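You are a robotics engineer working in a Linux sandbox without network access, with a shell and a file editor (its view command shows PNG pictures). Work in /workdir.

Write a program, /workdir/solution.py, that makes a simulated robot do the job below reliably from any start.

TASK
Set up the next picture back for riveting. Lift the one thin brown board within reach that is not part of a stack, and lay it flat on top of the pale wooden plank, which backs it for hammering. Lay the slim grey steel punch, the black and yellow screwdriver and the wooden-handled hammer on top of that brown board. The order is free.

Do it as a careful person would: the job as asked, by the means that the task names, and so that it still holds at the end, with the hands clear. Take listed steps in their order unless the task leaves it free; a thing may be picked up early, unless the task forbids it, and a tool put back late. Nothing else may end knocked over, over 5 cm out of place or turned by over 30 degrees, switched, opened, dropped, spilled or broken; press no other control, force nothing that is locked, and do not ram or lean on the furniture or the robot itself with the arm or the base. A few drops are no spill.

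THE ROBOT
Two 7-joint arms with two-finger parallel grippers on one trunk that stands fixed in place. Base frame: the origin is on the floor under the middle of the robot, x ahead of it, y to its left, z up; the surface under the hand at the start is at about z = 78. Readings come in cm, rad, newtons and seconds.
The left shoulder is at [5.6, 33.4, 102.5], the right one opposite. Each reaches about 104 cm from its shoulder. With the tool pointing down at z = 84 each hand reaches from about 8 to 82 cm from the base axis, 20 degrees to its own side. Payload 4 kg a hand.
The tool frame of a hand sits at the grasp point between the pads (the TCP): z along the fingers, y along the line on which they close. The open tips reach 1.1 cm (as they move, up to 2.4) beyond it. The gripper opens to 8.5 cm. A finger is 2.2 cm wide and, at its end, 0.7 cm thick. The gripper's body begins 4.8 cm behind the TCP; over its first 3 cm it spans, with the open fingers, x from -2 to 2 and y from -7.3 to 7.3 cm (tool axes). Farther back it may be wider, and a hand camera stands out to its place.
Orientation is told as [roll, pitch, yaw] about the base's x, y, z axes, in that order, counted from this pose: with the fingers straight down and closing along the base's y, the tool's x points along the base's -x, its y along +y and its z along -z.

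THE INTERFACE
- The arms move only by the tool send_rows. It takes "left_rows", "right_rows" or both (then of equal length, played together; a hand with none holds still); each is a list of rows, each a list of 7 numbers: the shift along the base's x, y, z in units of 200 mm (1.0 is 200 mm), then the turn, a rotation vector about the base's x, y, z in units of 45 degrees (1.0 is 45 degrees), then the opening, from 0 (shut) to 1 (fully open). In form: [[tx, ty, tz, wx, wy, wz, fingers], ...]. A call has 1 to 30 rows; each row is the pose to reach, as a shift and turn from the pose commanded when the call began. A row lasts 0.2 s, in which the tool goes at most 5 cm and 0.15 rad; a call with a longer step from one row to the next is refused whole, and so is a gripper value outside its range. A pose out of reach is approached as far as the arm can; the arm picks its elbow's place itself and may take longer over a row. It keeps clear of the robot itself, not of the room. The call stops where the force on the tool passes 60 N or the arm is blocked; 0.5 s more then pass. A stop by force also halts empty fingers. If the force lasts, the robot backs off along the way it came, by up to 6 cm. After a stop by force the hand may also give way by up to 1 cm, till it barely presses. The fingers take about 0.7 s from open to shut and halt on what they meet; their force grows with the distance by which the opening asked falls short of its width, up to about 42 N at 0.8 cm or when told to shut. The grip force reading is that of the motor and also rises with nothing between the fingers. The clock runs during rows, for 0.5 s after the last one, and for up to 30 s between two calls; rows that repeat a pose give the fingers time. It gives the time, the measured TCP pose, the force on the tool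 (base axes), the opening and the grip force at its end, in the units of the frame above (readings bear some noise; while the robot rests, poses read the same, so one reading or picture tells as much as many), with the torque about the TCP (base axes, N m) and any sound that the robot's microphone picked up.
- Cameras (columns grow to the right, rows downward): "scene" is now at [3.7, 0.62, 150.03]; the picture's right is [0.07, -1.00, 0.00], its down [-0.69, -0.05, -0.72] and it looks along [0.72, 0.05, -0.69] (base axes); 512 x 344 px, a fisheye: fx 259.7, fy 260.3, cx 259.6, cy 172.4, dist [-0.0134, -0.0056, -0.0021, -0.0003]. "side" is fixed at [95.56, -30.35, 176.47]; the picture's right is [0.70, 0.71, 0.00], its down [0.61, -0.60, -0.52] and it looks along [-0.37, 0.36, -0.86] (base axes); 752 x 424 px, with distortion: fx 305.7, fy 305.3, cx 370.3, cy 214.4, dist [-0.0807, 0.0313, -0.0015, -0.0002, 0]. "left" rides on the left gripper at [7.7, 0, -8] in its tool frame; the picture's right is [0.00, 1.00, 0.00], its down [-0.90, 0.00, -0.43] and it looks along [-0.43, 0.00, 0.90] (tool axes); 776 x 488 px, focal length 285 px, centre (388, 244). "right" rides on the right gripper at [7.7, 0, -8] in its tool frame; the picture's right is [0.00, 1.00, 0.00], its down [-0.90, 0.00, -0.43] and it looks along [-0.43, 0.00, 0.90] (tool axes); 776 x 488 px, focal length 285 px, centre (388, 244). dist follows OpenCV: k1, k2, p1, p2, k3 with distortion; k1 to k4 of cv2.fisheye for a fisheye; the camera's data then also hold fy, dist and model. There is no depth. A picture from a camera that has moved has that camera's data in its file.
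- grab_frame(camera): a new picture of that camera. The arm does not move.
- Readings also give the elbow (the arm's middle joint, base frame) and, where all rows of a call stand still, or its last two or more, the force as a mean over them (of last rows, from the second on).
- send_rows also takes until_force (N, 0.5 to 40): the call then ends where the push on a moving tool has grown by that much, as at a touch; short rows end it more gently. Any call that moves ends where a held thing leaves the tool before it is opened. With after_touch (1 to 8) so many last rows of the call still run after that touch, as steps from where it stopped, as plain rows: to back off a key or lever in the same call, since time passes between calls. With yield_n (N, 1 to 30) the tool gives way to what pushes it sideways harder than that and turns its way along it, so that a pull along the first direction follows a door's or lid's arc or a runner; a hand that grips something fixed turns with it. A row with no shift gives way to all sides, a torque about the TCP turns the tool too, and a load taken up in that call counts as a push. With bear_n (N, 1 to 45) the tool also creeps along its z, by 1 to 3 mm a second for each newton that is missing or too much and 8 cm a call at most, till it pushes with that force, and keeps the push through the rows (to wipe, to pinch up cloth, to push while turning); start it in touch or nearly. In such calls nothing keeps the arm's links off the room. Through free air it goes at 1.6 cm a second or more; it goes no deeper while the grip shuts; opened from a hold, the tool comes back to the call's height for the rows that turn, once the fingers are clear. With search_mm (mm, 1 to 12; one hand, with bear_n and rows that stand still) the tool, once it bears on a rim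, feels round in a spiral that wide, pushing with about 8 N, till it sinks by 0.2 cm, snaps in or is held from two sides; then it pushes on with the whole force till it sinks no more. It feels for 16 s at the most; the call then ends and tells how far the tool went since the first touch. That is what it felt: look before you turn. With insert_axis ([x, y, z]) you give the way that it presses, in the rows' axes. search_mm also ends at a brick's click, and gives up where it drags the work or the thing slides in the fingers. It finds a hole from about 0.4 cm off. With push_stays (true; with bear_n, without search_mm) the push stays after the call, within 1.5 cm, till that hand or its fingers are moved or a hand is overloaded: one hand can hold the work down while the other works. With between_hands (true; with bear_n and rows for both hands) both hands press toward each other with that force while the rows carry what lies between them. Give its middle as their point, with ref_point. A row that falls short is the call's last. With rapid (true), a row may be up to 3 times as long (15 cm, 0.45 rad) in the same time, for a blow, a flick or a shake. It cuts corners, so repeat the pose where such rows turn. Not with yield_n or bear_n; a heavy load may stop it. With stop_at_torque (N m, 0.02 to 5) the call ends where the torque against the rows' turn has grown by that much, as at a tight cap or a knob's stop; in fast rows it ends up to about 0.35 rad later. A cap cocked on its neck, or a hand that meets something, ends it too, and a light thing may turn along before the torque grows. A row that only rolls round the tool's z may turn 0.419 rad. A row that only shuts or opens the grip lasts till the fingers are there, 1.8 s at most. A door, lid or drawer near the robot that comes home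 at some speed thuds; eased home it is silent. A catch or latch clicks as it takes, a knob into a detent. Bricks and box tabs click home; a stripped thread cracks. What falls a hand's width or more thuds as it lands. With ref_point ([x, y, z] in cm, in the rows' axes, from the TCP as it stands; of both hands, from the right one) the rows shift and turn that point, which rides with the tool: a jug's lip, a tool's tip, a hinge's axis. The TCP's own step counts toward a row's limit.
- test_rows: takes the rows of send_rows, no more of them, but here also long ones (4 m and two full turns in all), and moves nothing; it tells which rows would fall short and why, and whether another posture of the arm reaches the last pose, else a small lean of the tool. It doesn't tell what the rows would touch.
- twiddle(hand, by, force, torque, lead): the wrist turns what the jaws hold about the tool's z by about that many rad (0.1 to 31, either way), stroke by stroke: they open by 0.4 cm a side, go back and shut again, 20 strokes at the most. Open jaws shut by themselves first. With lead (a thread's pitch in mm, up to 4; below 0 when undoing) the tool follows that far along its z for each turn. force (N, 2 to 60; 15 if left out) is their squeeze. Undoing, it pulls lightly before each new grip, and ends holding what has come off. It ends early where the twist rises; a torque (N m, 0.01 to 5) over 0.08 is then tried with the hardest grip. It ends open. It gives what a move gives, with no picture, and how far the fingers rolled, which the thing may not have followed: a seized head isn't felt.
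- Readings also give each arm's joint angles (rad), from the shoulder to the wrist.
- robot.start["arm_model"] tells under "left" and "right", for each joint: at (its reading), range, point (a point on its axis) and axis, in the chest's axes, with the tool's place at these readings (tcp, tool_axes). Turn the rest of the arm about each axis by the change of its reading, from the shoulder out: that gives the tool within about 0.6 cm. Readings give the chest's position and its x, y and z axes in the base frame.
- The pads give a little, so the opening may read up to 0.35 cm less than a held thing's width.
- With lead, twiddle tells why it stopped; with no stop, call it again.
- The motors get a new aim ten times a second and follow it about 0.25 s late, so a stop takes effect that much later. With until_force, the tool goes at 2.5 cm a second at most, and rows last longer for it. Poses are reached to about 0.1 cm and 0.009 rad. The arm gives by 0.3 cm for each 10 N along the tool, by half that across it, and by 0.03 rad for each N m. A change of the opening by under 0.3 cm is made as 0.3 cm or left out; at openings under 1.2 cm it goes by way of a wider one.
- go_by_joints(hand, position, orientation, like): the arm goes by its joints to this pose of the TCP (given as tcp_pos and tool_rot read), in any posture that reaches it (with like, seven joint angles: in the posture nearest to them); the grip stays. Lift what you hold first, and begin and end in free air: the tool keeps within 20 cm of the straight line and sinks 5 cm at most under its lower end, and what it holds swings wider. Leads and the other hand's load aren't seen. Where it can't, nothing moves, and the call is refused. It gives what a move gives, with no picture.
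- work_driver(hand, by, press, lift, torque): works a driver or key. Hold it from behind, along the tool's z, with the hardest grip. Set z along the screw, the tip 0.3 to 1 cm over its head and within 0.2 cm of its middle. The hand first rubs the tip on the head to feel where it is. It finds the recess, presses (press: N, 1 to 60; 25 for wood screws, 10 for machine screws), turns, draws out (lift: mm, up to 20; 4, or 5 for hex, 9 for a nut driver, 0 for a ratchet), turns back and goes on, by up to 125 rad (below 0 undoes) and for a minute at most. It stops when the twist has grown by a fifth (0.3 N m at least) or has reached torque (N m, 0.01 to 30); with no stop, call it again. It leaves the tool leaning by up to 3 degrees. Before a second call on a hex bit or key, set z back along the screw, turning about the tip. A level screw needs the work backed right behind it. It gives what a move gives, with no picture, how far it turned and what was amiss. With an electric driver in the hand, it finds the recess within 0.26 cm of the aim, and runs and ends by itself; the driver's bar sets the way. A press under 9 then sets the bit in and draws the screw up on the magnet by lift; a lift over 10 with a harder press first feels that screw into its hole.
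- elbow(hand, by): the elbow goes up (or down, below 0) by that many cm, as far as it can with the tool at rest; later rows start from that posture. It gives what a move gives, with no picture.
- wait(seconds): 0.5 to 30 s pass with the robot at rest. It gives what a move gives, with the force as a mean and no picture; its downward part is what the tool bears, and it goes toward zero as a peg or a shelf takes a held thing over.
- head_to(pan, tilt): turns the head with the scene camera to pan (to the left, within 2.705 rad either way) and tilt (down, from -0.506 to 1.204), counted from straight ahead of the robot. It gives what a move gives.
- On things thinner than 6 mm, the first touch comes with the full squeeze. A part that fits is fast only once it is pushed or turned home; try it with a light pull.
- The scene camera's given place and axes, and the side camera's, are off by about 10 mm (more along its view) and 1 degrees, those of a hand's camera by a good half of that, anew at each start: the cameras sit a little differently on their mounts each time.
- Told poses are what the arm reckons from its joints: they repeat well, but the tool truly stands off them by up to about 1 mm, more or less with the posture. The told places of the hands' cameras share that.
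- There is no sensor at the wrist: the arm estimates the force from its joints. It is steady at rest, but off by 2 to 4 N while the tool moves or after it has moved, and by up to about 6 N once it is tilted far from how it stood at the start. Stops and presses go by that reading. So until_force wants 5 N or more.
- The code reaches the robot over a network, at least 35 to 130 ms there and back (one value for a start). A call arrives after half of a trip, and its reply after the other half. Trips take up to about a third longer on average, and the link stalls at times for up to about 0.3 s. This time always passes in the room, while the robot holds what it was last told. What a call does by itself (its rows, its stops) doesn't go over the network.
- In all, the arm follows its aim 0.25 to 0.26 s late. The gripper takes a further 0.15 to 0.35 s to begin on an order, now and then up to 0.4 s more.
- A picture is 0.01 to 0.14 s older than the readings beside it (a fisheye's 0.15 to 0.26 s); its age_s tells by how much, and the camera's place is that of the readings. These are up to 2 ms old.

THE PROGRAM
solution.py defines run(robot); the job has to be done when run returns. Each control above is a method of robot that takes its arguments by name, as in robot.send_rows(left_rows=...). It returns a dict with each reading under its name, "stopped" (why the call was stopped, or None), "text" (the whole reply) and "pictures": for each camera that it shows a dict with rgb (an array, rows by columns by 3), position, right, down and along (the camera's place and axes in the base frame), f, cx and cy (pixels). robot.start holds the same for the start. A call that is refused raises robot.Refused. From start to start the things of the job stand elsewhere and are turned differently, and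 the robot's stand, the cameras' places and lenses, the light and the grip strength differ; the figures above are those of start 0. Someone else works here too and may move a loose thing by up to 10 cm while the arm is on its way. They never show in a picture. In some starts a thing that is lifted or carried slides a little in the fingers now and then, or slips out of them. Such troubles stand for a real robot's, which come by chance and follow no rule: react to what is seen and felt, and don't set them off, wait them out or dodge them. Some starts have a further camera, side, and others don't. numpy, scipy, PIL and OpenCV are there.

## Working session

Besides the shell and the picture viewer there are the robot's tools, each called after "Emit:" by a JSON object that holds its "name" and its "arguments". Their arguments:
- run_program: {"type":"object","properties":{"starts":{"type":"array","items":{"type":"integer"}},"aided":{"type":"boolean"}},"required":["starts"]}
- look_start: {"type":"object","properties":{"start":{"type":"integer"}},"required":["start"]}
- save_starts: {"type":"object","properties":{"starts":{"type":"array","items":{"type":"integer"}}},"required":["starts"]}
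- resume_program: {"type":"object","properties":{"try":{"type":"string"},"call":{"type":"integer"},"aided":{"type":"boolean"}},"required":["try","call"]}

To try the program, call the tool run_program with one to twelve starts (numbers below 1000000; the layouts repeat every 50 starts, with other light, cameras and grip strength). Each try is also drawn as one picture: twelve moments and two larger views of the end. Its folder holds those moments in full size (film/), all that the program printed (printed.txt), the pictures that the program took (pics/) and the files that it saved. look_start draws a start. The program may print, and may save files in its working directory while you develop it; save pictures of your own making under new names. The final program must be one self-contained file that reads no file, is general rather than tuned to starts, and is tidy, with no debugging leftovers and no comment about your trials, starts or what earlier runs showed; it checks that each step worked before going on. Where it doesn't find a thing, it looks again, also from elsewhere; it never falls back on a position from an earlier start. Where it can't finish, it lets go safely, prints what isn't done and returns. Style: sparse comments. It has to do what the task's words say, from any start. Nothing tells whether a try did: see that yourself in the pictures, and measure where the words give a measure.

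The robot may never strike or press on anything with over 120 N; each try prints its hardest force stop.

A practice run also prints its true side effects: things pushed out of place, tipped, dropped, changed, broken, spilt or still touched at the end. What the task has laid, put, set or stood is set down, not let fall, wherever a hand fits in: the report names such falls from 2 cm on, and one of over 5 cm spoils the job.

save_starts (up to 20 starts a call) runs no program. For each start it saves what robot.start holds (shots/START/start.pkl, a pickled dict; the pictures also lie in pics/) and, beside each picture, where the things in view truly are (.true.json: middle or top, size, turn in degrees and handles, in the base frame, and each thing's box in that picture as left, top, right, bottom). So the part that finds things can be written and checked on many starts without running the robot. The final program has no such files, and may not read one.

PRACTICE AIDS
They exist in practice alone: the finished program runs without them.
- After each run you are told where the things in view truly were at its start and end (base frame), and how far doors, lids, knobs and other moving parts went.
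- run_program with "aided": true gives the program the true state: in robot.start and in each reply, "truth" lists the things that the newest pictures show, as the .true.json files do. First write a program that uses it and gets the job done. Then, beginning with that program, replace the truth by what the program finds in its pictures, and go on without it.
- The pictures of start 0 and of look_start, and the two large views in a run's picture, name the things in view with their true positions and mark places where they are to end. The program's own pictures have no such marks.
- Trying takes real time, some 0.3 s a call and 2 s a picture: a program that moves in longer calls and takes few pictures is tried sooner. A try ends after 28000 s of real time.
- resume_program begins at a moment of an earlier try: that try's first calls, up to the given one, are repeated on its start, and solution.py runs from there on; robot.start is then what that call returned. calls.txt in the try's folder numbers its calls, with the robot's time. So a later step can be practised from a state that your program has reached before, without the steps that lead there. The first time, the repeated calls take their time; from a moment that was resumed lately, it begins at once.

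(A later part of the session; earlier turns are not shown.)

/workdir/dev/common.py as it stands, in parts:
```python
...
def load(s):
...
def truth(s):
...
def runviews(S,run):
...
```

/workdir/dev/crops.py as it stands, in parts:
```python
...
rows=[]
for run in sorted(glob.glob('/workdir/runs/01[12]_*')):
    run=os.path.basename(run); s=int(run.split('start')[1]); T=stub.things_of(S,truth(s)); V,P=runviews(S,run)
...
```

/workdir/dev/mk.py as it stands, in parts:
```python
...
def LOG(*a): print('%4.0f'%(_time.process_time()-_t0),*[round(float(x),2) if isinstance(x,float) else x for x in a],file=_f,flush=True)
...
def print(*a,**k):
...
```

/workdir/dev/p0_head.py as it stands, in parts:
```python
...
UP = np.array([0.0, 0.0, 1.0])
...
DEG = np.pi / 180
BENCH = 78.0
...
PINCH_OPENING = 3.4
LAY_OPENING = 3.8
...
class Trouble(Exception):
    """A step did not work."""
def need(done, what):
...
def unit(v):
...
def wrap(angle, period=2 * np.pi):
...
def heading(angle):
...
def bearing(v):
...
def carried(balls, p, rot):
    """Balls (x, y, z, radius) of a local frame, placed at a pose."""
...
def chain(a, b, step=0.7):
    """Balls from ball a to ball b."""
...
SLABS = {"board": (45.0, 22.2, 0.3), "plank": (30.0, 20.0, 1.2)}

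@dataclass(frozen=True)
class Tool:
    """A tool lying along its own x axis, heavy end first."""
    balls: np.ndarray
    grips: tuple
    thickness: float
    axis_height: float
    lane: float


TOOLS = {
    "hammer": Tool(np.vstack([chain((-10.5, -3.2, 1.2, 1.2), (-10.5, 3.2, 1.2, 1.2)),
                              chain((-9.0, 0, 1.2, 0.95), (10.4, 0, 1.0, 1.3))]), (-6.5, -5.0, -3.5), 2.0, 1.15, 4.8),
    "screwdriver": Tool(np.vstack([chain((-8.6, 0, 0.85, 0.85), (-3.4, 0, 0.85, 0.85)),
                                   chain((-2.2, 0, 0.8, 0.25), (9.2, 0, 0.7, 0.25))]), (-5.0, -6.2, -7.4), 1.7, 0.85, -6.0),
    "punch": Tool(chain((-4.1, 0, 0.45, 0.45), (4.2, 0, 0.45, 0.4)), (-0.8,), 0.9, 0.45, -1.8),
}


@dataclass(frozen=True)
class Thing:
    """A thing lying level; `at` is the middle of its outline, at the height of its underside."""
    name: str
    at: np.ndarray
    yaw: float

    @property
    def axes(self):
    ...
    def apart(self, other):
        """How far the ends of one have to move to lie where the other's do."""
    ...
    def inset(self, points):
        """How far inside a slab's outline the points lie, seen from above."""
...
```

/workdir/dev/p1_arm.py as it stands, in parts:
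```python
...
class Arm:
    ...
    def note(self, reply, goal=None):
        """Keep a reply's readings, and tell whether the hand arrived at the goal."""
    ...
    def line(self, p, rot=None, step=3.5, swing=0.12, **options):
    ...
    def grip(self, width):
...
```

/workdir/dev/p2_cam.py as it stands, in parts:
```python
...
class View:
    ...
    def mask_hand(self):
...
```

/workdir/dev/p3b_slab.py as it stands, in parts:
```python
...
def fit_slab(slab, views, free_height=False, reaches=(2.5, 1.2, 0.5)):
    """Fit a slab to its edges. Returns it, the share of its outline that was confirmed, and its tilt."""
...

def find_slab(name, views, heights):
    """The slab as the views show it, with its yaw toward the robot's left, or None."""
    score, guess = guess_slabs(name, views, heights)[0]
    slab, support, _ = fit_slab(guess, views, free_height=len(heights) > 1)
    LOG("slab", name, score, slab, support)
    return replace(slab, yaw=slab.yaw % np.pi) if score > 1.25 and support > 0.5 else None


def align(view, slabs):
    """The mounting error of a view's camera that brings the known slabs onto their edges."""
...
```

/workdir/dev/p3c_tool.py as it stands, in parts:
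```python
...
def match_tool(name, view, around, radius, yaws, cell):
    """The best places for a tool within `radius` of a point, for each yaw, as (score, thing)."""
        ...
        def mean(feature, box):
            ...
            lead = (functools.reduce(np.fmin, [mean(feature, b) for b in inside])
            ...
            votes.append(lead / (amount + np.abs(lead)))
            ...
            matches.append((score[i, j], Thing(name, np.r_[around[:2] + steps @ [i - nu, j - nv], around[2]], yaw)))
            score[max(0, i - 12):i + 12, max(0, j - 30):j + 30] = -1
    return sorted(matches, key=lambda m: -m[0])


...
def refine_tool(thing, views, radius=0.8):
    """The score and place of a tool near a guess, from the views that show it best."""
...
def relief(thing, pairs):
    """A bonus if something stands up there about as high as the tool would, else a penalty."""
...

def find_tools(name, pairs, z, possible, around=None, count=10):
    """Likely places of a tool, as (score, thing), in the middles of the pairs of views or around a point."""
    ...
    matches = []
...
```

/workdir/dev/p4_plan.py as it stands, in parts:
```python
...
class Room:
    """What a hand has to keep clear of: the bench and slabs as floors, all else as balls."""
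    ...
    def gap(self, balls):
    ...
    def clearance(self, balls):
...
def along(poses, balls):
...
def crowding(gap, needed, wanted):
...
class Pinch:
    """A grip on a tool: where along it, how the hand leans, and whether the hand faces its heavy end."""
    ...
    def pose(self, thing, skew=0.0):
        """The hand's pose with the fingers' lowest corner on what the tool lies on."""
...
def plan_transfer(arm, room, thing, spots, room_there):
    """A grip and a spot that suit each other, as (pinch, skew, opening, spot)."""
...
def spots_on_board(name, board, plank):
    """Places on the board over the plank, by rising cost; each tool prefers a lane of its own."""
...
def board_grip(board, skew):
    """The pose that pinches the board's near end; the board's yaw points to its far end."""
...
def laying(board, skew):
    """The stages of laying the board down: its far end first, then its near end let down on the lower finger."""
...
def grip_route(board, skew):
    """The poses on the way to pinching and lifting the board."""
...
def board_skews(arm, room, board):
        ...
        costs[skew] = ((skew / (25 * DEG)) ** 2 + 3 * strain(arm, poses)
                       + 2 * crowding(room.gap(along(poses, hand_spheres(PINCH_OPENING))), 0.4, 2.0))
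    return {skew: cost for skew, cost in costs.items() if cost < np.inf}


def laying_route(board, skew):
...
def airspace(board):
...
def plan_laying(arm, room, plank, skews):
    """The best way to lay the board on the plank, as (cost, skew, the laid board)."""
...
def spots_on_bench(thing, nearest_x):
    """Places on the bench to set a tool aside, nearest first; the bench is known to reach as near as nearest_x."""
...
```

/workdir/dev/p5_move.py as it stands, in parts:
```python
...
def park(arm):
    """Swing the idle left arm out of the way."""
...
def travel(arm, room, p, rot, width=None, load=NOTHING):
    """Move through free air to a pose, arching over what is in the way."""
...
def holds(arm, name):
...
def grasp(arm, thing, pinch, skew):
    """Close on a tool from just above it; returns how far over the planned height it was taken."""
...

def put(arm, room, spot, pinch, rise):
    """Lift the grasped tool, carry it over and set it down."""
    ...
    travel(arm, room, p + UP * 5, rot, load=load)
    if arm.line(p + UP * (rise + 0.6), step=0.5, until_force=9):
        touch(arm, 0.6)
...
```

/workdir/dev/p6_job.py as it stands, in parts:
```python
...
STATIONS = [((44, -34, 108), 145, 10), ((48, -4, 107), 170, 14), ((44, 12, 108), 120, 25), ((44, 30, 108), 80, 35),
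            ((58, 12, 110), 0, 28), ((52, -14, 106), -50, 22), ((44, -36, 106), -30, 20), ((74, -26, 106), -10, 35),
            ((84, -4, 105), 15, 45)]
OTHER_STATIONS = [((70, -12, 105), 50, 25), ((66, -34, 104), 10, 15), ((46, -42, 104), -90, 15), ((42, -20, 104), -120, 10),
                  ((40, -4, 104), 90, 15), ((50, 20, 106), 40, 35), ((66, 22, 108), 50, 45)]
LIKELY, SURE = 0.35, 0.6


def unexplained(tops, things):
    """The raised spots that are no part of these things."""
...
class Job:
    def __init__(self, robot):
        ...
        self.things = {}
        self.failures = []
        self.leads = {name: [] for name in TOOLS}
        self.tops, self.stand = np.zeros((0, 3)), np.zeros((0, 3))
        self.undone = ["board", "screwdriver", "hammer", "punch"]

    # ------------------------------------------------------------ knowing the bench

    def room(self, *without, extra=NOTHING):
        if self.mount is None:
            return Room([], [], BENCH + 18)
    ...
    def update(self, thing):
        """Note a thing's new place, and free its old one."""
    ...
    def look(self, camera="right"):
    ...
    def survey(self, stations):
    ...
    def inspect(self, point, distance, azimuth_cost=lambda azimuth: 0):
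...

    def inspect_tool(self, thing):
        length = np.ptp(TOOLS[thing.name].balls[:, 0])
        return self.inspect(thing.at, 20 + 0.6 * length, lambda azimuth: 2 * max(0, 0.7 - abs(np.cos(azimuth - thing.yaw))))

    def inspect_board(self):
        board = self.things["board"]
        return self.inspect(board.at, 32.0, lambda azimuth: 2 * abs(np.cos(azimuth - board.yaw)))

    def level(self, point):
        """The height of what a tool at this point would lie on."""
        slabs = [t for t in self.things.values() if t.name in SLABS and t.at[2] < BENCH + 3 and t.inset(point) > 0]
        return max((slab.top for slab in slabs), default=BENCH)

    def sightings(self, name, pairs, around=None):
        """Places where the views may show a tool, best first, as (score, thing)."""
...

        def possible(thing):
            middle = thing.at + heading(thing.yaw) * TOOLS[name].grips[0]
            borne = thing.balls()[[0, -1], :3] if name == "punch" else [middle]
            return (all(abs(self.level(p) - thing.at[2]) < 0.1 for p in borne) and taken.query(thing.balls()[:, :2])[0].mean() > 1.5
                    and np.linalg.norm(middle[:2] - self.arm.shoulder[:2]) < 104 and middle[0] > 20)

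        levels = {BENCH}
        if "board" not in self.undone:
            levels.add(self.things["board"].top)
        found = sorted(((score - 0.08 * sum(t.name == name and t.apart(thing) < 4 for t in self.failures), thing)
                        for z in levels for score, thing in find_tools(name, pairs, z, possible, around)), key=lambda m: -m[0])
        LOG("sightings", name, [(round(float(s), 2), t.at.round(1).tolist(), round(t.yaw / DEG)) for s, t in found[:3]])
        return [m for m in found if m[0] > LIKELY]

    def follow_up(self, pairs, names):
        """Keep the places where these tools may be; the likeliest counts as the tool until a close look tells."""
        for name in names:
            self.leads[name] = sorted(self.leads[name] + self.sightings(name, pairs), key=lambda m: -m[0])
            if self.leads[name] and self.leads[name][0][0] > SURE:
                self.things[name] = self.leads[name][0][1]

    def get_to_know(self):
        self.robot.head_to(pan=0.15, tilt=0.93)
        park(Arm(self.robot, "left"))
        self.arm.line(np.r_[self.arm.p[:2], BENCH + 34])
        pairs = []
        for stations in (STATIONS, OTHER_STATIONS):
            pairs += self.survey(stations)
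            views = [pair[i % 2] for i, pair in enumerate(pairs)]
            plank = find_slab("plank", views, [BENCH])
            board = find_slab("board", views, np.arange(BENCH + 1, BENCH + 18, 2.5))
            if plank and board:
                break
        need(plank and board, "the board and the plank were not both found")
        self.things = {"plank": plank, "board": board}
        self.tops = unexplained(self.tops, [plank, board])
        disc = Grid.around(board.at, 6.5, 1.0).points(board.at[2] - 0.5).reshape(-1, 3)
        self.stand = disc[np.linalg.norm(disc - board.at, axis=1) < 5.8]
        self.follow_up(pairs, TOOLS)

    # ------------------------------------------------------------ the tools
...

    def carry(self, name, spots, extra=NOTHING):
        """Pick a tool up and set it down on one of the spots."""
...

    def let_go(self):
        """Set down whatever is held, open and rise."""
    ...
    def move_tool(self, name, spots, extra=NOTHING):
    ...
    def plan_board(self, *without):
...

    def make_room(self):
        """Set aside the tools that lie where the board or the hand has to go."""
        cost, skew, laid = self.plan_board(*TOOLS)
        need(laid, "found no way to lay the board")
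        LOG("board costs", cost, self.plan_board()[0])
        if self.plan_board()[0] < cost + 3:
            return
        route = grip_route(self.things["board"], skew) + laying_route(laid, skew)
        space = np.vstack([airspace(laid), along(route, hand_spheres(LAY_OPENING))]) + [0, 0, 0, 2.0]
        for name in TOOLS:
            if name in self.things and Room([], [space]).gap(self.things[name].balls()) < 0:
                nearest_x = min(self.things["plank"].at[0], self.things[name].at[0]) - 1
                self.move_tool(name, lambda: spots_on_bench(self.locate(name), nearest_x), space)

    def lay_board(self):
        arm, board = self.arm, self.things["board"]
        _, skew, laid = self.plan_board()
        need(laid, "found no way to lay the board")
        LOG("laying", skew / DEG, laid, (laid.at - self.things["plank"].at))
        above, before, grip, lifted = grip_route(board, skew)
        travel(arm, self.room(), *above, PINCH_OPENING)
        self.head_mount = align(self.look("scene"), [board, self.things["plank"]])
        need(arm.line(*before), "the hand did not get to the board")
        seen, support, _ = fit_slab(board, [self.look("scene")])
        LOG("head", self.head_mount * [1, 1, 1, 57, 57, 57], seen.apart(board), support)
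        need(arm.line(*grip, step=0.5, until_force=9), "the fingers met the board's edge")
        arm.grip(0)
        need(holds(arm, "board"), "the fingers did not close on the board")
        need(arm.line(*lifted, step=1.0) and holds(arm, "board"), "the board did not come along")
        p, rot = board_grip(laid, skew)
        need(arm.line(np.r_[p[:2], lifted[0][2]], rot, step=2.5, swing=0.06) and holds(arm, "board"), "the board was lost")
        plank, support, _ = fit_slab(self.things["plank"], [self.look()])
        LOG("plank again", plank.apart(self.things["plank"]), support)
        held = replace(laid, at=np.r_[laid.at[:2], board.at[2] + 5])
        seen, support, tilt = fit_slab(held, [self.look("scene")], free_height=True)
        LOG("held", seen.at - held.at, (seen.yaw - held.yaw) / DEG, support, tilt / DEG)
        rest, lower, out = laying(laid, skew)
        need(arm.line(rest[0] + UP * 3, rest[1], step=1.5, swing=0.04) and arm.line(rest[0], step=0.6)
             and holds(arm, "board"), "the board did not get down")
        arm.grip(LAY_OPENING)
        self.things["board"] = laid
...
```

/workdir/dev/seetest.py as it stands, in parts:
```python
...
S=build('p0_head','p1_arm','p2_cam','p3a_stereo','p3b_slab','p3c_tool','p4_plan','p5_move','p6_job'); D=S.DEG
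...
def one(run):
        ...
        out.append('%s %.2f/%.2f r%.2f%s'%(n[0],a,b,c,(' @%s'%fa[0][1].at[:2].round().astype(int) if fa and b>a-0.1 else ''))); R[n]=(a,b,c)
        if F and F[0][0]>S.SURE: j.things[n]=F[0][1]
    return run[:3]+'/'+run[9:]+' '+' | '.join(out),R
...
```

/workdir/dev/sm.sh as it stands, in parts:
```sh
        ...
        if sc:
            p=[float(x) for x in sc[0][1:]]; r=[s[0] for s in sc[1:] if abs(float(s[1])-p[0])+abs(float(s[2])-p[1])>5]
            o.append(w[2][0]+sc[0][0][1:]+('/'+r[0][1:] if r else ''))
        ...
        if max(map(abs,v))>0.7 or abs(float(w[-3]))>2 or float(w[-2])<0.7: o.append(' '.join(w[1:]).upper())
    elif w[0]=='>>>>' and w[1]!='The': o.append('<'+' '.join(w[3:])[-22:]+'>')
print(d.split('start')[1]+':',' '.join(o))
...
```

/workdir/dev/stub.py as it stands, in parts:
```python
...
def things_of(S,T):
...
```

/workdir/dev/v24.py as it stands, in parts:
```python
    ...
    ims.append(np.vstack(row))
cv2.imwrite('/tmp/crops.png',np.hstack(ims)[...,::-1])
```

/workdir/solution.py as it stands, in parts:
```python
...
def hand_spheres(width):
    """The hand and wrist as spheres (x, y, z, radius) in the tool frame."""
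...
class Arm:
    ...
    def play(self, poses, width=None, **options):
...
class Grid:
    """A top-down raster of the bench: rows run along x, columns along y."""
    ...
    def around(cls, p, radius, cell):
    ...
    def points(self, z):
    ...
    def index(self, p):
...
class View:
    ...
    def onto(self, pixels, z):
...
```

Emit:
{"name": "run_program", "arguments": {"starts": [20]}}

```text
start 20: the program ran to its end; ended at 62 s after 42 calls; force stops 0; side effects: none; picture: runs/014_start20/film.png
truly, at the start (base frame, cm): work board middle [77.0, 18.0, 87.4], turned -90.0 degrees; scrap plank middle [50.5, -3.4, 78.6], turned -23.0 degrees; nail punch middle [38.4, -27.9, 78.5], turned 17.0 degrees; screwdriver middle [64.9, -37.4, 78.9], turned -128.0 degrees; hammer middle [95.1, -6.0, 79.2], turned 168.0 degrees; paint brush middle [44.0, 75.0, 78.8], turned -82.0 degrees; glue bottle middle [44.0, 91.0, 86.7], turned -80.0 degrees
truly, at the end (base frame, cm): work board middle [77.0, 18.0, 87.4], turned -90.0 degrees; scrap plank middle [50.5, -3.4, 78.6], turned -23.0 degrees; nail punch middle [38.4, -27.9, 78.5], turned 17.0 degrees; screwdriver middle [64.9, -37.4, 78.9], turned -128.0 degrees; hammer middle [95.1, -6.0, 79.2], turned 168.0 degrees; wire spool middle [90.9, -54.2, 79.5], turned -70.0 degrees; wood offcut middle [95.1, -51.4, 79.3], turned -78.0 degrees; wooden caddy middle [93.0, -47.3, 81.2], turned -66.0 degrees; pencil stub middle [98.7, -53.2, 79.0], turned 119.0 degrees; picture hanger middle [95.0, -43.6, 79.5], turned 162.0 degrees; picture hanger middle [95.4, -43.0, 79.7], turned -106.0 degrees; picture hanger ring middle [93.9, -42.5, 79.4], turned to 5.9 degrees (shut 0.0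, open 100.0); picture hanger ring middle [95.4, -42.3, 80.1], turned to 29.5 degrees (shut 0.0, open 100.0); picture hanger middle [93.5, -42.2, 79.2], turned -125.0 degrees; picture hanger middle [95.3, -42.2, 79.6], turned 166.0 degrees; picture hanger ring middle [94.2, -41.1, 79.1], turned to -6.9 degrees (shut 0.0, open 100.0)
truly, parts that move: picture hanger ring turns from 0 (shut) to 100 (open) degrees: 5.9 at the start, 5.9 to 5.9 on the way, 5.9 at the end; picture hanger ring turns from 0 (shut) to 100 (open) degrees: 29.5 at the start, 29.5 to 29.5 on the way, 29.5 at the end; picture hanger ring turns from 0 (shut) to 100 (open) degrees: -6.9 at the start, -6.9 to -6.9 on the way, -6.9 at the end
  3.05 2.53 3.05 2.04 3.05] 42.077976768149455 31.425463569225172 30.95001552041478
2.0 True [0.01 0.03 0.03] 0.463 True [ 0.   -0.02  0.  ] True [0.   0.01 0.  ]
1.6 True [-0.07  0.05  0.01] 0.422 True [ 0.05 -0.03 -0.02] True [ 0.01  0.03 -0.01]
1.3 True [-0.07  0.01 -0.1 ] 0.386 True [-0.04  0.    0.04] True [-0.03  0.04  0.  ]
1.0 True [-0.08  0.01  0.06] 0.339 True [-0.01  0.02 -0.05] True [-0.03  0.06  0.03]
0.7 True [-0.03  0.03 -0.06] 0.274 True [-0.    0.07  0.01] True [0.05 0.02 0.03]
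0.4 True [-0.04  0.   -0.03] 0.216 True [-0.04  0.01 -0.02] True [ 0.01 -0.03  0.  ]
None time_s: 31.8
left_tcp_pos: [31.13, 57.05, 109.44]
left_tool_rot: [0.0, 0.002, 0.0]
left_wrist_force: [-2.3, 0.6, -0.2]
left_torque: [-0.11, -0.25, -0.02]
left_grip_width: 8.53
left_finger_force: 0.0
left_joint angles: [-0.714, 0.086, 0.058, 1.614, -0.003, 1.443, -2.37]
left_elbow: [8.41, 35.81, 144.41]
right_tcp_pos: [103.44, -32.99, 92.02]
right_tool_rot: [0.002, 0.909, 3.142]
right_wrist_force: [-0.9, 0.1, -1.9]
right_torque: [0.02, -0.43, -0.1]
right_grip_width: 5.13
right_finger_force: 0.0
right_joint angles: [0.0, 1.447, -0.052, 0.021, 0.056, 0.764, -0.003]
right_elbow: [47.71, -33.6, 107.71]
right hand out of reach, approached as far as the arm can: row 2 (row 2: joint 4 at its end (1 
2.0 True [ 0.01 -0.03 -0.03] 0.48 True [ 0.07 -0.05  0.54] True [ 0.04 -0.   -0.03]
1.6 True [-0.05  0.03 -0.13] 0.438 True [ 0.07 -0.    0.53] True [ 0.   -0.03 -0.05]
1.3 True [-0.04  0.02 -0.11] 0.394 True [ 0.08 -0.    0.52] True [-0.    0.03 -0.1 ]
1.0 True [ 0.02  0.06 -0.07] 0.347 True [0.06 0.01 0.52] True [-0.03  0.05  0.01]
0.7 True [-0.01 -0.04 -0.07] 0.295 True [ 0.06 -0.    0.52] True [ 0.02 -0.01  0.02]
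0.4 True [-0.04  0.03 -0.08] 0.244 True [0.06 0.02 0.51] True [-0.04  0.   -0.11]
None time_s: 60.9
left_tcp_pos: [31.12, 57.06, 109.44]
left_tool_rot: [0.0, 0.002, 0.0]
left_wrist_force: [-2.4, -0.2, -0.2]
left_torque: [0.06, -0.23, -0.04]
left_grip_width: 8.53
left_finger_force: 0.1
left_joint angles: [-0.714, 0.084, 0.058, 1.614, -0.003, 1.443, -2.37]
left_elbow: [8.41, 35.81, 144.41]
right_tcp_pos: [91.38, -59.14, 94.86]
right_tool_rot: [-0.003, 0.618, 2.84]
right_wrist_force: [-2.1, 1.3, -0.3]
right_torque: [-0.17, -0.44, 0.01]
right_grip_width: 5.13
right_finger_force: 0.1
right_joint angles: [-0.298, 1.321, -0.003, 0.019, 0.002, 1.185, -0.002]
right_elbow: [44.81, -45.51, 112.89]
right hand out of reach, approached as far as the arm can: row 3 (row 3: joint 4 at its end
```

```bash
cd /workdir/dev && python mk.py && python - <<'E' >> /workdir/solution.py
from common import *
st=load(20); keep={k:st[k] for k in ('arm_model','chest axes','chest position')}
print('KEEP=',json.loads(json.dumps(keep,default=lambda a:np.asarray(a).tolist())))
print('''
def run(robot):
    robot.start.update(KEEP)
    arm=Arm(robot,'right'); room=Room([],[],BENCH+10)
    thing=Thing('hammer',np.array([95.1,-6.0,78.0]),168*DEG); pinch=Pinch('hammer',-3.5,52*DEG,np.pi); skew=12*DEG
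    p,rot=pinch.pose(thing,skew)
    orig=robot.send_rows
    class R:
        Refused=robot.Refused
        def __getattr__(s,k): return getattr(robot,k)
        def send_rows(s,**k):
            r=orig(**k); print('  ',r['time_s'],r['right_tcp_pos'],np.round(r['right_joint angles'],2),r['right_wrist_force'],r['stopped'],[l[:200] for l in r['text'].splitlines() if not l.startswith(('left_','right_','time','chest','head','right joints','left joints'))]); return r
    arm.line(np.r_[arm.p[:2],BENCH+30])
    travel(arm,room,p+UP*12,rot,5.8)
    arm.line(p+UP*4.5,step=2.5)
    rise=grasp(arm,thing,pinch,skew)
    arm.robot=R()
    for z,step in ((2,0.7),(6.5,1.5),(2,1.0),(6.5,0.7),(0.3,0.7)):
        print(z,arm.line(p+UP*z,rot,step=step))
        print([robot.wait(seconds=0.5)['right_tcp_pos'][2] for _ in range(4)]); arm.note(robot.wait(seconds=0.5))
    arm.grip(4)
''')
E
```

```text
(no output)
```

Emit:
{"name": "resume_program", "arguments": {"try": "012_start20", "call": 128}}

```text
start 20: the program ran to its end; ended at 235 s after 41 calls; force stops 0; side effects: none; picture: runs/015_start20/film.png
truly, at the start (base frame, cm): work board middle [77.0, 18.0, 87.4], turned -90.0 degrees; scrap plank middle [50.5, -3.4, 78.6], turned -23.0 degrees; nail punch middle [38.4, -27.9, 78.5], turned 17.0 degrees; screwdriver middle [64.9, -37.4, 78.9], turned -128.0 degrees; hammer middle [95.1, -6.0, 79.2], turned 168.0 degrees; paint brush middle [44.0, 75.0, 78.8], turned -82.0 degrees; glue bottle middle [44.0, 91.0, 86.7], turned -80.0 degrees
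truly, at the end (base frame, cm): work board middle [50.4, -3.5, 79.3], turned -70.0 degrees; scrap plank middle [50.5, -3.4, 78.6], turned -23.0 degrees; nail punch middle [38.4, -27.9, 78.5], turned 17.0 degrees; screwdriver middle [64.9, -37.4, 78.9], turned -128.0 degrees; hammer middle [94.9, -6.9, 79.2], turned 180.0 degrees; picture hanger middle [76.3, -4.3, 78.1], turned -150.0 degrees; hand cleaner tub middle [77.0, 18.0, 82.5], turned -90.0 degrees; lid middle [77.0, 18.0, 86.8], turned -90.0 degrees; picture hanger middle [95.0, -39.7, 79.3], turned 147.0 degrees; picture hanger middle [96.9, -41.0, 79.8], turned -90.0 degrees; picture hanger middle [93.5, -42.2, 79.2], turned -125.0 degrees; picture hanger middle [95.4, -43.0, 79.7], turned -106.0 degrees; picture hanger middle [95.0, -43.6, 79.5], turned 162.0 degrees; riveted board middle [134.9, -5.7, 86.6], turned -72.0 degrees; blank board middle [135.3, -5.7, 86.2], turned -72.0 degrees; blank board middle [135.7, -5.8, 86.0], turned -72.0 degrees
   200.9 [97.27, -6.97, 80.91] [ 0.39  1.44  0.12  0.38  0.42  0.54 -0.7 ] [-0.6, -0.9, -4.1] None []
2 False
[80.99, 81.02, 81.04, 81.06]
   208.1 [96.78, -6.99, 81.91] [ 0.39  1.42  0.11  0.36  0.4   0.6  -0.65] [-0.9, -0.8, -4.0] stopped in row 4 (right hand): the arm was blocked; the commanded pose is now the measured one ['stops so far: 1', 'stopped in row 4 (right hand): the arm was blocked; the commanded pose is now the measured one']
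6.5 False
[81.51, 81.39, 81.44, 81.5]
   214.4 [97.59, -6.71, 82.29] [ 0.39  1.42  0.13  0.39  0.42  0.52 -0.7 ] [-1.9, -1.0, -4.9] None ['stops so far: 1']
2 True
[82.24, 82.26, 82.29, 82.32]
   222.1 [96.72, -7.02, 82.23] [ 0.39  1.41  0.12  0.38  0.4   0.59 -0.66] [-2.1, -1.5, -4.1] stopped in row 7 (right hand): the arm was blocked; the commanded pose is now the measured one ['stops so far: 2', 'stopped in row 7 (right hand): the arm was blocked; the commanded pose is now the measured one']
6.5 False
[81.74, 81.82, 81.87, 81.8]
   228.5 [97.6, -6.68, 80.75] [ 0.4   1.44  0.16  0.39  0.41  0.5  -0.73] [-2.0, 0.8, -2.2] None ['stops so far: 2']
0.3 True
[80.74, 80.74, 80.75, 80.74]
   235.4 [97.58, -6.7, 80.73] [ 0.4   1.44  0.16  0.4   0.42  0.49 -0.74] [-1.4, 0.8, -1.1] None ['stops so far: 2']
```

```bash
cd /workdir/dev && cat > hover.py <<'E'
from seetest import *
ims=[]
for run in sorted(glob.glob('/workdir/runs/01[12]_*')):
    run=os.path.basename(run); s=int(run.split('start')[1]); T=stub.things_of(S,truth(s)); V,P=runviews(S,run)
    v=[v for v in V if abs(v.axes[2,2])<0.1][0]
    v.hand=(*v.hand[:2],0.3); v.mask_hand()
    S.LOG=lambda *a:out.append('%.2f %.2f e%.1f'%(a[2],a[4],a[3].apart(T['plank']))); out=[]
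    f=S.find_slab('plank',[v],[78.])
    p,sup,_=S.fit_slab(T['plank'],[v]); res=[]
    for d in ([6,0,0],[-4,7,0],[0,-9,0]):
        q,s2,_=S.fit_slab(S.replace(T['plank'],at=T['plank'].at+d),[v]); res.append('%.2f e%.0f'%(s2,q.apart(T['plank'])))
    print(run,out,'fit %.2f e%.1f'%(sup,p.apart(T['plank'])),res); ims.append(cv2.resize(v.rgb,None,fx=.4,fy=.4))
cv2.imwrite('/tmp/crops.png',np.vstack([np.hstack(ims[i:i+4]) for i in (0,4)])[...,::-1])
E
python hover.py
```

```text
011_start0 ['1.16 0.53 e0.8'] fit 0.37 e0.9 ['0.22 e6', '0.14 e16', '0.12 e9']
011_start13 ['1.07 0.88 e0.2'] fit 0.88 e0.2 ['0.32 e6', '0.46 e8', '0.03 e11']
011_start14 ['1.06 0.84 e0.2'] fit 0.84 e0.2 ['0.57 e6', '0.22 e8', '0.11 e9']
011_start19 ['1.19 0.70 e1.2'] fit 0.89 e0.3 ['0.46 e6', '0.05 e12', '0.25 e9']
011_start2 ['1.10 0.67 e1.1'] fit 0.67 e1.1 ['0.26 e4', '0.01 e8', '0.17 e15']
011_start24 ['1.06 0.84 e0.1'] fit 0.84 e0.1 ['0.32 e5', '0.50 e5', '0.03 e9']
012_start1 ['1.04 0.66 e0.3'] fit 0.22 e1.6 ['0.20 e7', '0.00 e8', '0.00 e9']
012_start12 ['1.14 0.87 e0.2'] fit 0.87 e0.2 ['0.57 e4', '0.01 e8', '0.37 e9']
012_start13 ['1.13 0.99 e0.2'] fit 0.99 e0.2 ['0.28 e7', '0.46 e8', '0.07 e12']
012_start18 ['1.13 0.67 e1.3'] fit 0.67 e1.3 ['0.08 e8', '0.07 e9', '0.33 e9']
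012_start20 ['1.10 0.66 e0.9'] fit 0.86 e0.2 ['0.46 e6', '0.04 e7', '0.01 e9']
012_start21 ['1.05 0.78 e0.2'] fit 0.76 e0.2 ['0.53 e6', '0.01 e8', '0.01 e8']
012_start3 ['1.13 0.99 e0.2'] fit 0.99 e0.2 ['0.13 e9', '0.04 e8', '0.42 e9']
012_start5 ['1.07 0.78 e0.2'] fit 0.67 e1.0 ['0.26 e4', '0.00 e8', '0.29 e9']
```

View /tmp/crops.png

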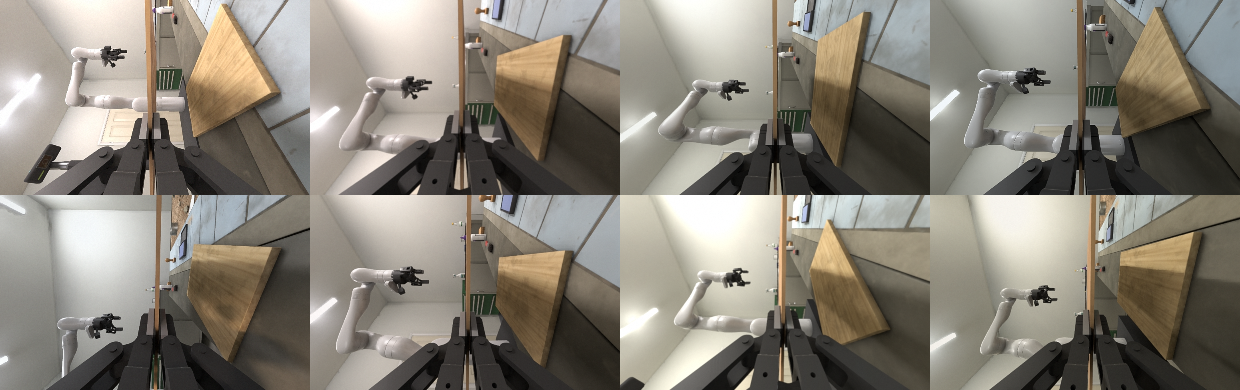

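```bash
cd /workdir/dev && cp -r /workdir/dev /workdir/dev_bak_012 && python - <<'E'
def sub(f,a,b,n=1):
    s=open(f).read(); assert s.count(a)>=1,(f,a); open(f,'w').write(s.replace(a,b))
def between(f,a,b,new):
    s=open(f).read(); i=s.index(a); j=s.index(b,i) if b else len(s); open(f,'w').write(s[:i]+new+s[j:])

between('p0_head.py','@dataclass(frozen=True)\nclass Tool','@dataclass(frozen=True)\nclass Thing','''@dataclass(frozen=True)
class Tool:
    """A tool lying along its own x axis, heavy end first."""
    balls: np.ndarray
    grips: tuple        # where along it the fingers may close, best first
    thickness: float
    axis_height: float
    lane: float         # its place across the board
    sure: float         # the score from which a sighting of it is believed


TOOLS = {
    "hammer": Tool(
        np.vstack([chain((-10.5, -3.2, 1.2, 1.2), (-10.5, 3.2, 1.2, 1.2)),
                   chain((-9.0, 0, 1.2, 0.95), (10.4, 0, 1.0, 1.3))]),
        grips=(-6.5, -5.0, -3.5), thickness=2.0, axis_height=1.15, lane=4.8, sure=0.62),
    "screwdriver": Tool(
        np.vstack([chain((-8.6, 0, 0.85, 0.85), (-3.4, 0, 0.85, 0.85)),
                   chain((-2.2, 0, 0.8, 0.25), (9.2, 0, 0.7, 0.25))]),
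        grips=(-5.0, -6.2, -7.4), thickness=1.7, axis_height=0.85, lane=-6.0, sure=0.68),
    "punch": Tool(
        chain((-4.1, 0, 0.45, 0.45), (4.2, 0, 0.45, 0.4)),
        grips=(-0.8,), thickness=0.9, axis_height=0.45, lane=-1.8, sure=0.6),
}


''')
sub('p3b_slab.py','def find_slab(name, views, heights):','def find_slab(name, views, heights, least=1.25):')
sub('p3b_slab.py','if score > 1.25 and support > 0.5','if score > least and support > 0.5')

# neighbouring candidates survive
sub('p3c_tool.py','score[max(0, i - 12):i + 12, max(0, j - 30):j + 30] = -1','score[max(0, i - 12):i + 12, max(0, j - 4):j + 5] = -1')
between('p3c_tool.py','def find_tools','','''def find_tools(name, pairs, z, possible, around=None):
    """Likely places of a tool, as (score, thing), in the middles of the pairs of views or around a point."""
    yaws, cell = np.arange(0, 360, 6) * DEG, 0.15 if name == "punch" else 0.2
    views = list(pairs[0]) if len(pairs) == 1 else [pair[i % 2] for i, pair in enumerate(pairs)]
    spacing, slack = (2.5, 0.8) if around is None else (1.0, 0.45)
    matches = []
    for view in views:
        middle, radius = (view.onto(view.centre - [0, 50], z), 27) if around is None else (np.r_[around[:2], z], 14)
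        matches += match_tool(name, view, middle, radius, yaws, cell)
    distinct = []
    for _, thing in sorted(matches, key=lambda m: -m[0]):
        if all(thing.apart(other) > spacing for other in distinct) and possible(thing):
            distinct.append(thing)
            if len(distinct) == 14:
                break
    refined = [refine_tool(thing, views, slack) for thing in distinct]
    return [(score + relief(thing, pairs), thing) for score, thing in refined if possible(thing)]
''')

sub('p4_plan.py','2 * crowding(room.gap(along(poses, hand_spheres(PINCH_OPENING))), 0.4, 2.0))','2 * crowding(room.clearance(along(poses, hand_spheres(PINCH_OPENING))), 0.4, 2.0))')

between('p5_move.py','def put(','    if arm.line(p + UP * (rise + 0.6)','''def lift(arm, room, name, load):
    """Raise a grasped tool; a stretched arm is too weak for that unless it also draws in."""
    start, body = arm.p, np.vstack([hand_spheres(2.0), load])
    inward = unit((arm.shoulder - start) * [1, 1, 0]) * np.clip((0.8 - arm.q[3]) / 0.4, 0, 1)
    margin = lambda way: room.gap(along([(start + way * h, arm.rot) for h in (1, 2, 4, 6.5)], body))
    way = max((UP + inward * k for k in (1, 0.5, 0)), key=lambda way: min(margin(way), 0.8))
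    for height, step in ((2.0, 0.7), (6.5, 1.5)):
        arm.line(start + way * height, step=step)
        need(not arm.stopped and holds(arm, name), f"the {name} did not come along")


def put(arm, room, spot, pinch, rise):
    """Lift the grasped tool, carry it over and set it down."""
    p, rot = pinch.pose(spot)
    load = carried(carried(spot.balls(), -p, np.eye(3)), np.zeros(3), rot.T)
    lift(arm, room, spot.name, load)
    travel(arm, room, p + UP * 5, rot, load=load)
''')

f='p6_job.py'
sub(f,'LIKELY, SURE = 0.35, 0.6\n','')
between(f,'        self.failures = []','    # ------------------------------------------------------------ knowing','''        self.tops, self.stand = np.zeros((0, 3)), np.zeros((0, 3))
        self.leads = {name: [] for name in TOOLS}
        self.doubts, self.failures = [], []
        self.searches = itertools.cycle((OTHER_STATIONS, STATIONS))
        self.undone = ["board", "screwdriver", "hammer", "punch"]

''')
between(f,'    def inspect_tool','    def inspect_board','''    def inspect_tool(self, thing):
        """Look closely along a tool, from another side than in the looks that left a doubt."""
        used = self.doubted_from(thing)
        cost = lambda azimuth: (2 * max(0, 0.7 - abs(np.cos(azimuth - thing.yaw)))
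                                + sum(3 * max(0, 0.8 - abs(wrap(azimuth - other))) for other in used))
        return self.inspect(thing.at, 20 + 0.6 * np.ptp(TOOLS[thing.name].balls[:, 0]), cost)

    def doubted_from(self, thing):
        return [azimuth for other, azimuth in self.doubts
                if other.name == thing.name and np.linalg.norm(other.at - thing.at) < 5]

''')
between(f,'    def level(','    def sightings','''    def level(self, point, margin=0.0):
        """The height of what a tool at this point would lie on."""
        return max((t.top for t in self.things.values()
                    if t.name in SLABS and t.at[2] < BENCH + 3 and t.inset(point) > -margin), default=BENCH)

''')
between(f,'        def possible(thing)','    def carry(','''        def possible(thing):
            balls, middle = thing.balls(), thing.at + heading(thing.yaw) * TOOLS[name].grips[0]
            levels = [self.level(p, 0.4) for p in balls[[0, -1], :3]] if name == "punch" else [self.level(middle)]
            return (np.allclose(levels, thing.at[2], atol=0.1) and taken.query(balls[:, :2])[0].mean() > 1.5
                    and np.linalg.norm(middle[:2] - self.arm.shoulder[:2]) < 104 and middle[0] > 20)

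        floors = [BENCH] if "board" in self.undone else [BENCH, self.things["board"].top]
        found = [(score - 0.08 * sum(t.name == name and t.apart(thing) < 4 for t in self.failures), thing)
                 for z in floors for score, thing in find_tools(name, pairs, z, possible, around)]
        found.sort(key=lambda m: -m[0])
        LOG("sightings", name, [(round(float(s), 2), t.at.round(1).tolist(), round(t.yaw / DEG)) for s, t in found[:1] + [m for m in found if np.linalg.norm(m[1].at - found[0][1].at) > 5][:2]])
        return [m for m in found if m[0] > 0.35]

    def best_lead(self, name):
        return max(((score - 0.1 * len(self.doubted_from(thing)), thing) for score, thing in self.leads[name]),
                   key=lambda m: m[0], default=(0.0, None))

    def follow_up(self, pairs, names):
        """Keep the places where these tools may be; a convincing one counts as the tool until a close look tells."""
        for name in names:
            self.leads[name] += self.sightings(name, pairs)
            score, thing = self.best_lead(name)
            if score > TOOLS[name].sure:
                self.things[name] = thing

    def map_bench(self):
        """Find everything afresh."""
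        stale, pairs = len(self.tops), []
        for stations in (STATIONS, OTHER_STATIONS):
            pairs += self.survey(stations)
            views = [pair[i % 2] for i, pair in enumerate(pairs)]
            plank = find_slab("plank", views, [BENCH]) or self.things.get("plank")
            board = find_slab("board", views, np.arange(BENCH + 1, BENCH + 18, 2.5))
            if plank and board:
                break
        need(plank and board, "the board and the plank were not both found")
        self.things = {"plank": plank, "board": board}
        self.tops = unexplained(self.tops[stale:], [plank, board])
        if board.at[2] > BENCH + 3:
            disc = Grid.around(board.at, 6.5, 1.0).points(board.at[2] - 0.5).reshape(-1, 3)
            self.stand = disc[np.linalg.norm(disc - board.at, axis=1) < 5.8]
        self.leads = {name: [] for name in TOOLS}
        self.follow_up(pairs, TOOLS)

    # ------------------------------------------------------------ the tools

    def locate(self, name):
        """Where a tool is taken to lie; the bench is searched again when no good lead is left."""
        if name not in self.things and self.best_lead(name)[0] < 0.48:
            self.follow_up(self.survey(next(self.searches)), [name])
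        if name not in self.things:
            need(self.leads[name], f"the {name} is nowhere to be seen")
            self.things[name] = self.best_lead(name)[1]
        return self.things[name]

    def confirm(self, name):
        """Take a close look at the likeliest place of a tool, and return the tool as it lies there."""
        lead = self.locate(name)
        try:
            found = self.sightings(name, self.inspect_tool(lead), lead.at)
            self.leads[name] = found + [m for m in self.leads[name] if np.linalg.norm(m[1].at - lead.at) > 8]
            need(found and found[0][0] > TOOLS[name].sure - 0.05 * min(2, len(self.doubted_from(found[0][1]))),
                 f"the {name} is not plain to see where it seemed to be")
        except Trouble:
            self.doubts.append((self.things.pop(name), bearing(self.arm.rot[:, 0])))
            raise
        self.update(found[0][1])
        return self.things[name] if np.linalg.norm(found[0][1].at - lead.at) < 6 else self.confirm(name)

''')
between(f,'    def carry(','    def let_go','''    def carry(self, name, spots, extra):
        """Pick a tool up and set it down on one of the spots that `spots` gives for it, if it gives any."""
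        arm, thing = self.arm, self.confirm(name)
        places = spots(thing)
        if places is None:
            return
        again = any(t.name == name and t.apart(thing) < 1.5 for t in self.failures)
        self.failures.append(thing)
        pinch, skew, width, spot = plan_transfer(arm, self.room(name), thing, places, self.room(name, extra=extra))
        LOG("plan", thing, (pinch, round(skew / DEG), width, spot))
        p, rot = pinch.pose(thing, skew)
        travel(arm, self.room(), p + UP * 12, rot, width)
        need(arm.line(p + UP * 4.5, step=2.5), f"the hand did not get down to the {name}")
        score, _ = refine_tool(thing, [self.look()], 1.5)
        LOG("low", round(score, 2), round(_.apart(thing), 2))
        need(score > (0.2 if again else 0.4), f"the {name} is no longer between the fingers")
        rise = grasp(arm, thing, pinch, skew)
        self.failures.pop()
        self.leads[name] = []
        self.tops = unexplained(self.tops, [self.things.pop(name)])
        put(arm, self.room(), spot, pinch, rise)
        self.things[name] = spot

''')
between(f,'    def make_room','def run(robot)','''    def make_room(self):
        """Set aside the tools that lie where the board or the hand has to go."""
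        cost, skew, laid = self.plan_board(*TOOLS)
        need(laid, "found no way to lay the board")
        unseen = [name for name in TOOLS if name not in self.things]
        if unseen:
            self.follow_up(self.inspect(laid.at, 32.0), unseen)
        route = grip_route(self.things["board"], skew) + laying_route(laid, skew)
        space = np.vstack([airspace(laid), along(route, hand_spheres(LAY_OPENING))]) + [0, 0, 0, 2.0]
        blocks = lambda thing: Room([], [space]).gap(thing.balls()) < 0
        aside = lambda thing: spots_on_bench(thing, min(laid.at[0], thing.at[0]) - 1) if blocks(thing) else None
        LOG("board costs", cost, self.plan_board()[0])
        for name in TOOLS:
            if name in self.things and blocks(self.things[name]) and self.plan_board()[0] > cost + 2.5:
                self.move_tool(name, aside, space)

    def take_board(self, skew):
        arm, board = self.arm, self.things["board"]
        above, before, grip, lifted = grip_route(board, skew)
        travel(arm, self.room(), *above, PINCH_OPENING)
        self.head_mount = align(self.look("scene"), [board, self.things["plank"]])
        need(arm.line(*before), "the hand did not get to the board")
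        seen, support, _ = fit_slab(board, [self.look("scene")])
        LOG("head", self.head_mount * [1, 1, 1, 57, 57, 57], seen.apart(board), support)
        need(support > 0.4 and seen.apart(board) < 2, "the board is no longer where it was")
        need(arm.line(*grip, step=0.5, until_force=9), "the fingers met the board's edge")
        arm.grip(0)
        need(holds(arm, "board"), "the fingers did not close on the board")
        self.hover_board(board, skew, step=1.0)

    def hover_board(self, place, skew, step=2.5):
        """Hold the board over a place, a little higher than it lay."""
        p, rot = board_grip(place, skew)
        arrived = self.arm.line(np.r_[p[:2], self.things["board"].at[2] + 5], rot, step=step, swing=0.06)
        need(arrived and holds(self.arm, "board"), "the board did not come along")

    def aim_board(self, laid, skew):
        """Bring the board over the plank, allowing for its turning in the fingers and for a shifted plank."""
        self.hover_board(laid, skew)
        held = replace(laid, at=np.r_[laid.at[:2], self.arm.p[2]])
        seen, support, _ = fit_slab(held, [self.look("scene")], free_height=True, reaches=(4, 2.5, 1.2, 0.5))
        LOG("held", seen.at - held.at, (seen.yaw - held.yaw) / DEG, support, _ / DEG)
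        if support > 0.7:
            skew -= seen.yaw - held.yaw
        plank = find_slab("plank", [self.look()], [BENCH], least=0.9)
        if plank and plank.apart(self.things["plank"]) > 3:
            self.update(plank)
            laid = plan_laying(self.arm, self.room("board"), plank, {skew: 0})[2]
            need(laid, "found no way to lay the board")
        self.hover_board(laid, skew)
        return laid, skew

    def lay_board(self, laid, skew):
        arm = self.arm
        rest, lower, out = laying(laid, skew)
        need(arm.line(rest[0] + UP * 3, rest[1], step=1.5, swing=0.04) and arm.line(rest[0], step=0.6)
             and holds(arm, "board"), "the board did not get down")
        arm.grip(LAY_OPENING)
        self.things["board"] = laid
        need(arm.play(lower) and arm.line(out[0], step=0.5), "the hand did not get out from under the board")
        arm.line(out[0] + UP * 12)

    def leave_board(self, skew):
        """Put the board back if it is still held, and draw away from it."""
        arm, board = self.arm, self.things["board"]
        if arm.width == 0 and holds(arm, "board"):
            p, rot = board_grip(board, skew)
            arm.line(np.r_[arm.p[:2], p[2] + 5], step=1.5)
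            arm.line(p + UP * 5, rot, step=2.5, swing=0.06)
            arm.line(p, step=0.5, until_force=9)
        arm.grip(PINCH_OPENING)
        arm.line(arm.p - arm.rot[:, 2] * 7, step=1.0)
        arm.line(np.r_[arm.p[:2], max(arm.p[2], BENCH + 22)], step=2.5)

    def board_lies_well(self, pairs):
        board, support, tilt = fit_slab(self.things["board"], pairs[0], free_height=True)
        plank = self.things["plank"]
        LOG("laid", board.at - self.things["board"].at, (board.yaw - self.things["board"].yaw) / DEG, support, tilt / DEG)
        if support < 0.5 or tilt > 2 * DEG or abs(board.at[2] - plank.top) > 0.6 or plank.inset(board.at) < 3:
            return False
        self.things["board"] = replace(board, at=np.r_[board.at[:2], plank.top])
        return True

    def move_board(self):
        for _ in range(3):
            self.make_room()
            _, skew, laid = self.plan_board()
            need(laid, "found no way to lay the board")
            LOG("laying", skew / DEG, laid, (laid.at - self.things["plank"].at))
            try:
                self.take_board(skew)
                self.lay_board(*self.aim_board(laid, skew))
                if self.board_lies_well(self.inspect_board()):
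                    return
            except Trouble as trouble:
                print(f"Trying again: {trouble}.")
                self.leave_board(skew)
            self.map_bench()
            if self.board_lies_well(self.inspect_board()):
                return
        raise Trouble("the board could not be laid")

    # ------------------------------------------------------------ all of it

    def is_on_board(self, name, pairs):
        board, expected = self.things["board"], self.things.get(name)
        for score, thing in self.sightings(name, pairs, board.at):
            if score > TOOLS[name].sure - (0.15 if expected and thing.apart(expected) < 3 else 0):
                self.update(thing)
                return thing.at[2] > BENCH + 1 and board.inset(thing.balls()).min() > 0.3
        return False

    def do(self):
        self.robot.head_to(pan=0.15, tilt=0.93)
        park(Arm(self.robot, "left"))
        self.arm.line(np.r_[self.arm.p[:2], BENCH + 34])
        self.map_bench()
        vacated = self.things["board"].at * [1, 1, 0] + UP * BENCH
        self.move_board()
        self.undone.remove("board")
        unseen = [name for name in TOOLS if name not in self.things]
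        if unseen:
            self.follow_up([self.inspect(vacated + shift, 32.0)[0] for shift in ([-2, -12, 0], [12, -10, 0])], unseen)
        for _ in range(3):
            for name in self.undone:
                try:
                    self.move_tool(name, lambda thing: spots_on_board(name, self.things["board"], self.things["plank"]))
                except Trouble as trouble:
                    print(f"Leaving it for now: {trouble}.")
            pairs = self.inspect_board()
            if not self.board_lies_well(pairs):
                self.undone.insert(0, "board")
                raise Trouble("the board no longer lies flat on the plank")
            self.undone = [name for name in TOOLS if not self.is_on_board(name, pairs)]
            if not self.undone:
                return


''')
sub('seetest.py',"F[0][0]>S.SURE","F[0][0]>S.TOOLS[n].sure")
E
python mk.py && python -c "import ast;ast.parse(open('/workdir/solution.py').read())" && python -m pyflakes /workdir/solution.py 2>&1 | head
```

```text
python3.13: No module named pyflakes
```

```bash
cd /workdir/dev && python - <<'E'
s=open('p6_job.py').read()
s=s.replace('''    def confirm(self, name):
''','''    def confirm(self, name, follow=True):
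''').replace('''        return self.things[name] if np.linalg.norm(found[0][1].at - lead.at) < 6 else self.confirm(name)
''','''        if follow and np.linalg.norm(found[0][1].at - lead.at) > 6:
            return self.confirm(name, follow=False)
        return self.things[name]
''')
open('p6_job.py','w').write(s)
s=open('sm.sh').read()
s=s.replace("r=[s[0] for s in sc[1:] if abs(float(s[1])-p[0])+abs(float(s[2])-p[1])>5]","r=[s[0] for s in sc[1:]]")
s=s.replace("    elif w[0]=='>>>>'","    elif w[1]=='head' and (float(w[-2])>0.7 or float(w[-1])<0.7): o.append('HEAD%s/%s'%(w[-2],w[-1]))\n    elif w[1]=='laying':\n        v=[float(x) for x in re.search(r'\\[(.*?)\\]',l).group(1).split()]\n        if abs(v[0])+abs(v[1])>0.1: o.append('off%.0f'%((v[0]**2+v[1]**2)**.5))\n    elif w[0]=='>>>>'")
open('sm.sh','w').write(s)
E
python mk.py; python seetest.py 011 012 q
```

```text
011/13 h 0.62/0.50 r0.00 | s 0.81/0.58 r0.00 | p 0.47/0.40 r0.00 @[86 22]
011/14 h 0.00/0.51 r0.00 @[82 14] | s 0.79/0.71 r0.00 @[ 81 -20] | p 0.82/0.41 r0.00
011/24 h 0.57/0.51 r0.50 @[ 81 -54] | s 0.85/0.56 r0.00 | p 0.40/0.00 r0.00
012/13 h 0.63/0.52 r0.44 | s 0.80/0.55 r0.00 | p 0.49/0.53 r0.00 @[ 75 -39]
012/18 h 0.00/0.53 r0.00 @[ 67 -56] | s 0.73/0.56 r0.00 | p 0.79/0.44 r0.00
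012/21 h 0.76/0.51 r0.44 | s 0.82/0.58 r0.00 | p 0.66/0.65 r0.00 @[95 -9]
012/3 h 0.74/0.51 r0.54 | s 0.68/0.62 r0.00 @[ 62 -63] | p 0.82/0.40 r0.00
hammer true [0.   0.17 0.75] false [0.51 0.52 0.53] margin [-0.53 -0.34  0.2 ]
screwdriver true [0.68 0.75 0.81] false [0.56 0.63 0.71] margin [0.06 0.11 0.24]
punch true [0.4  0.47 0.74] false [0.43 0.52 0.65] margin [-0.03  0.03  0.35]
```

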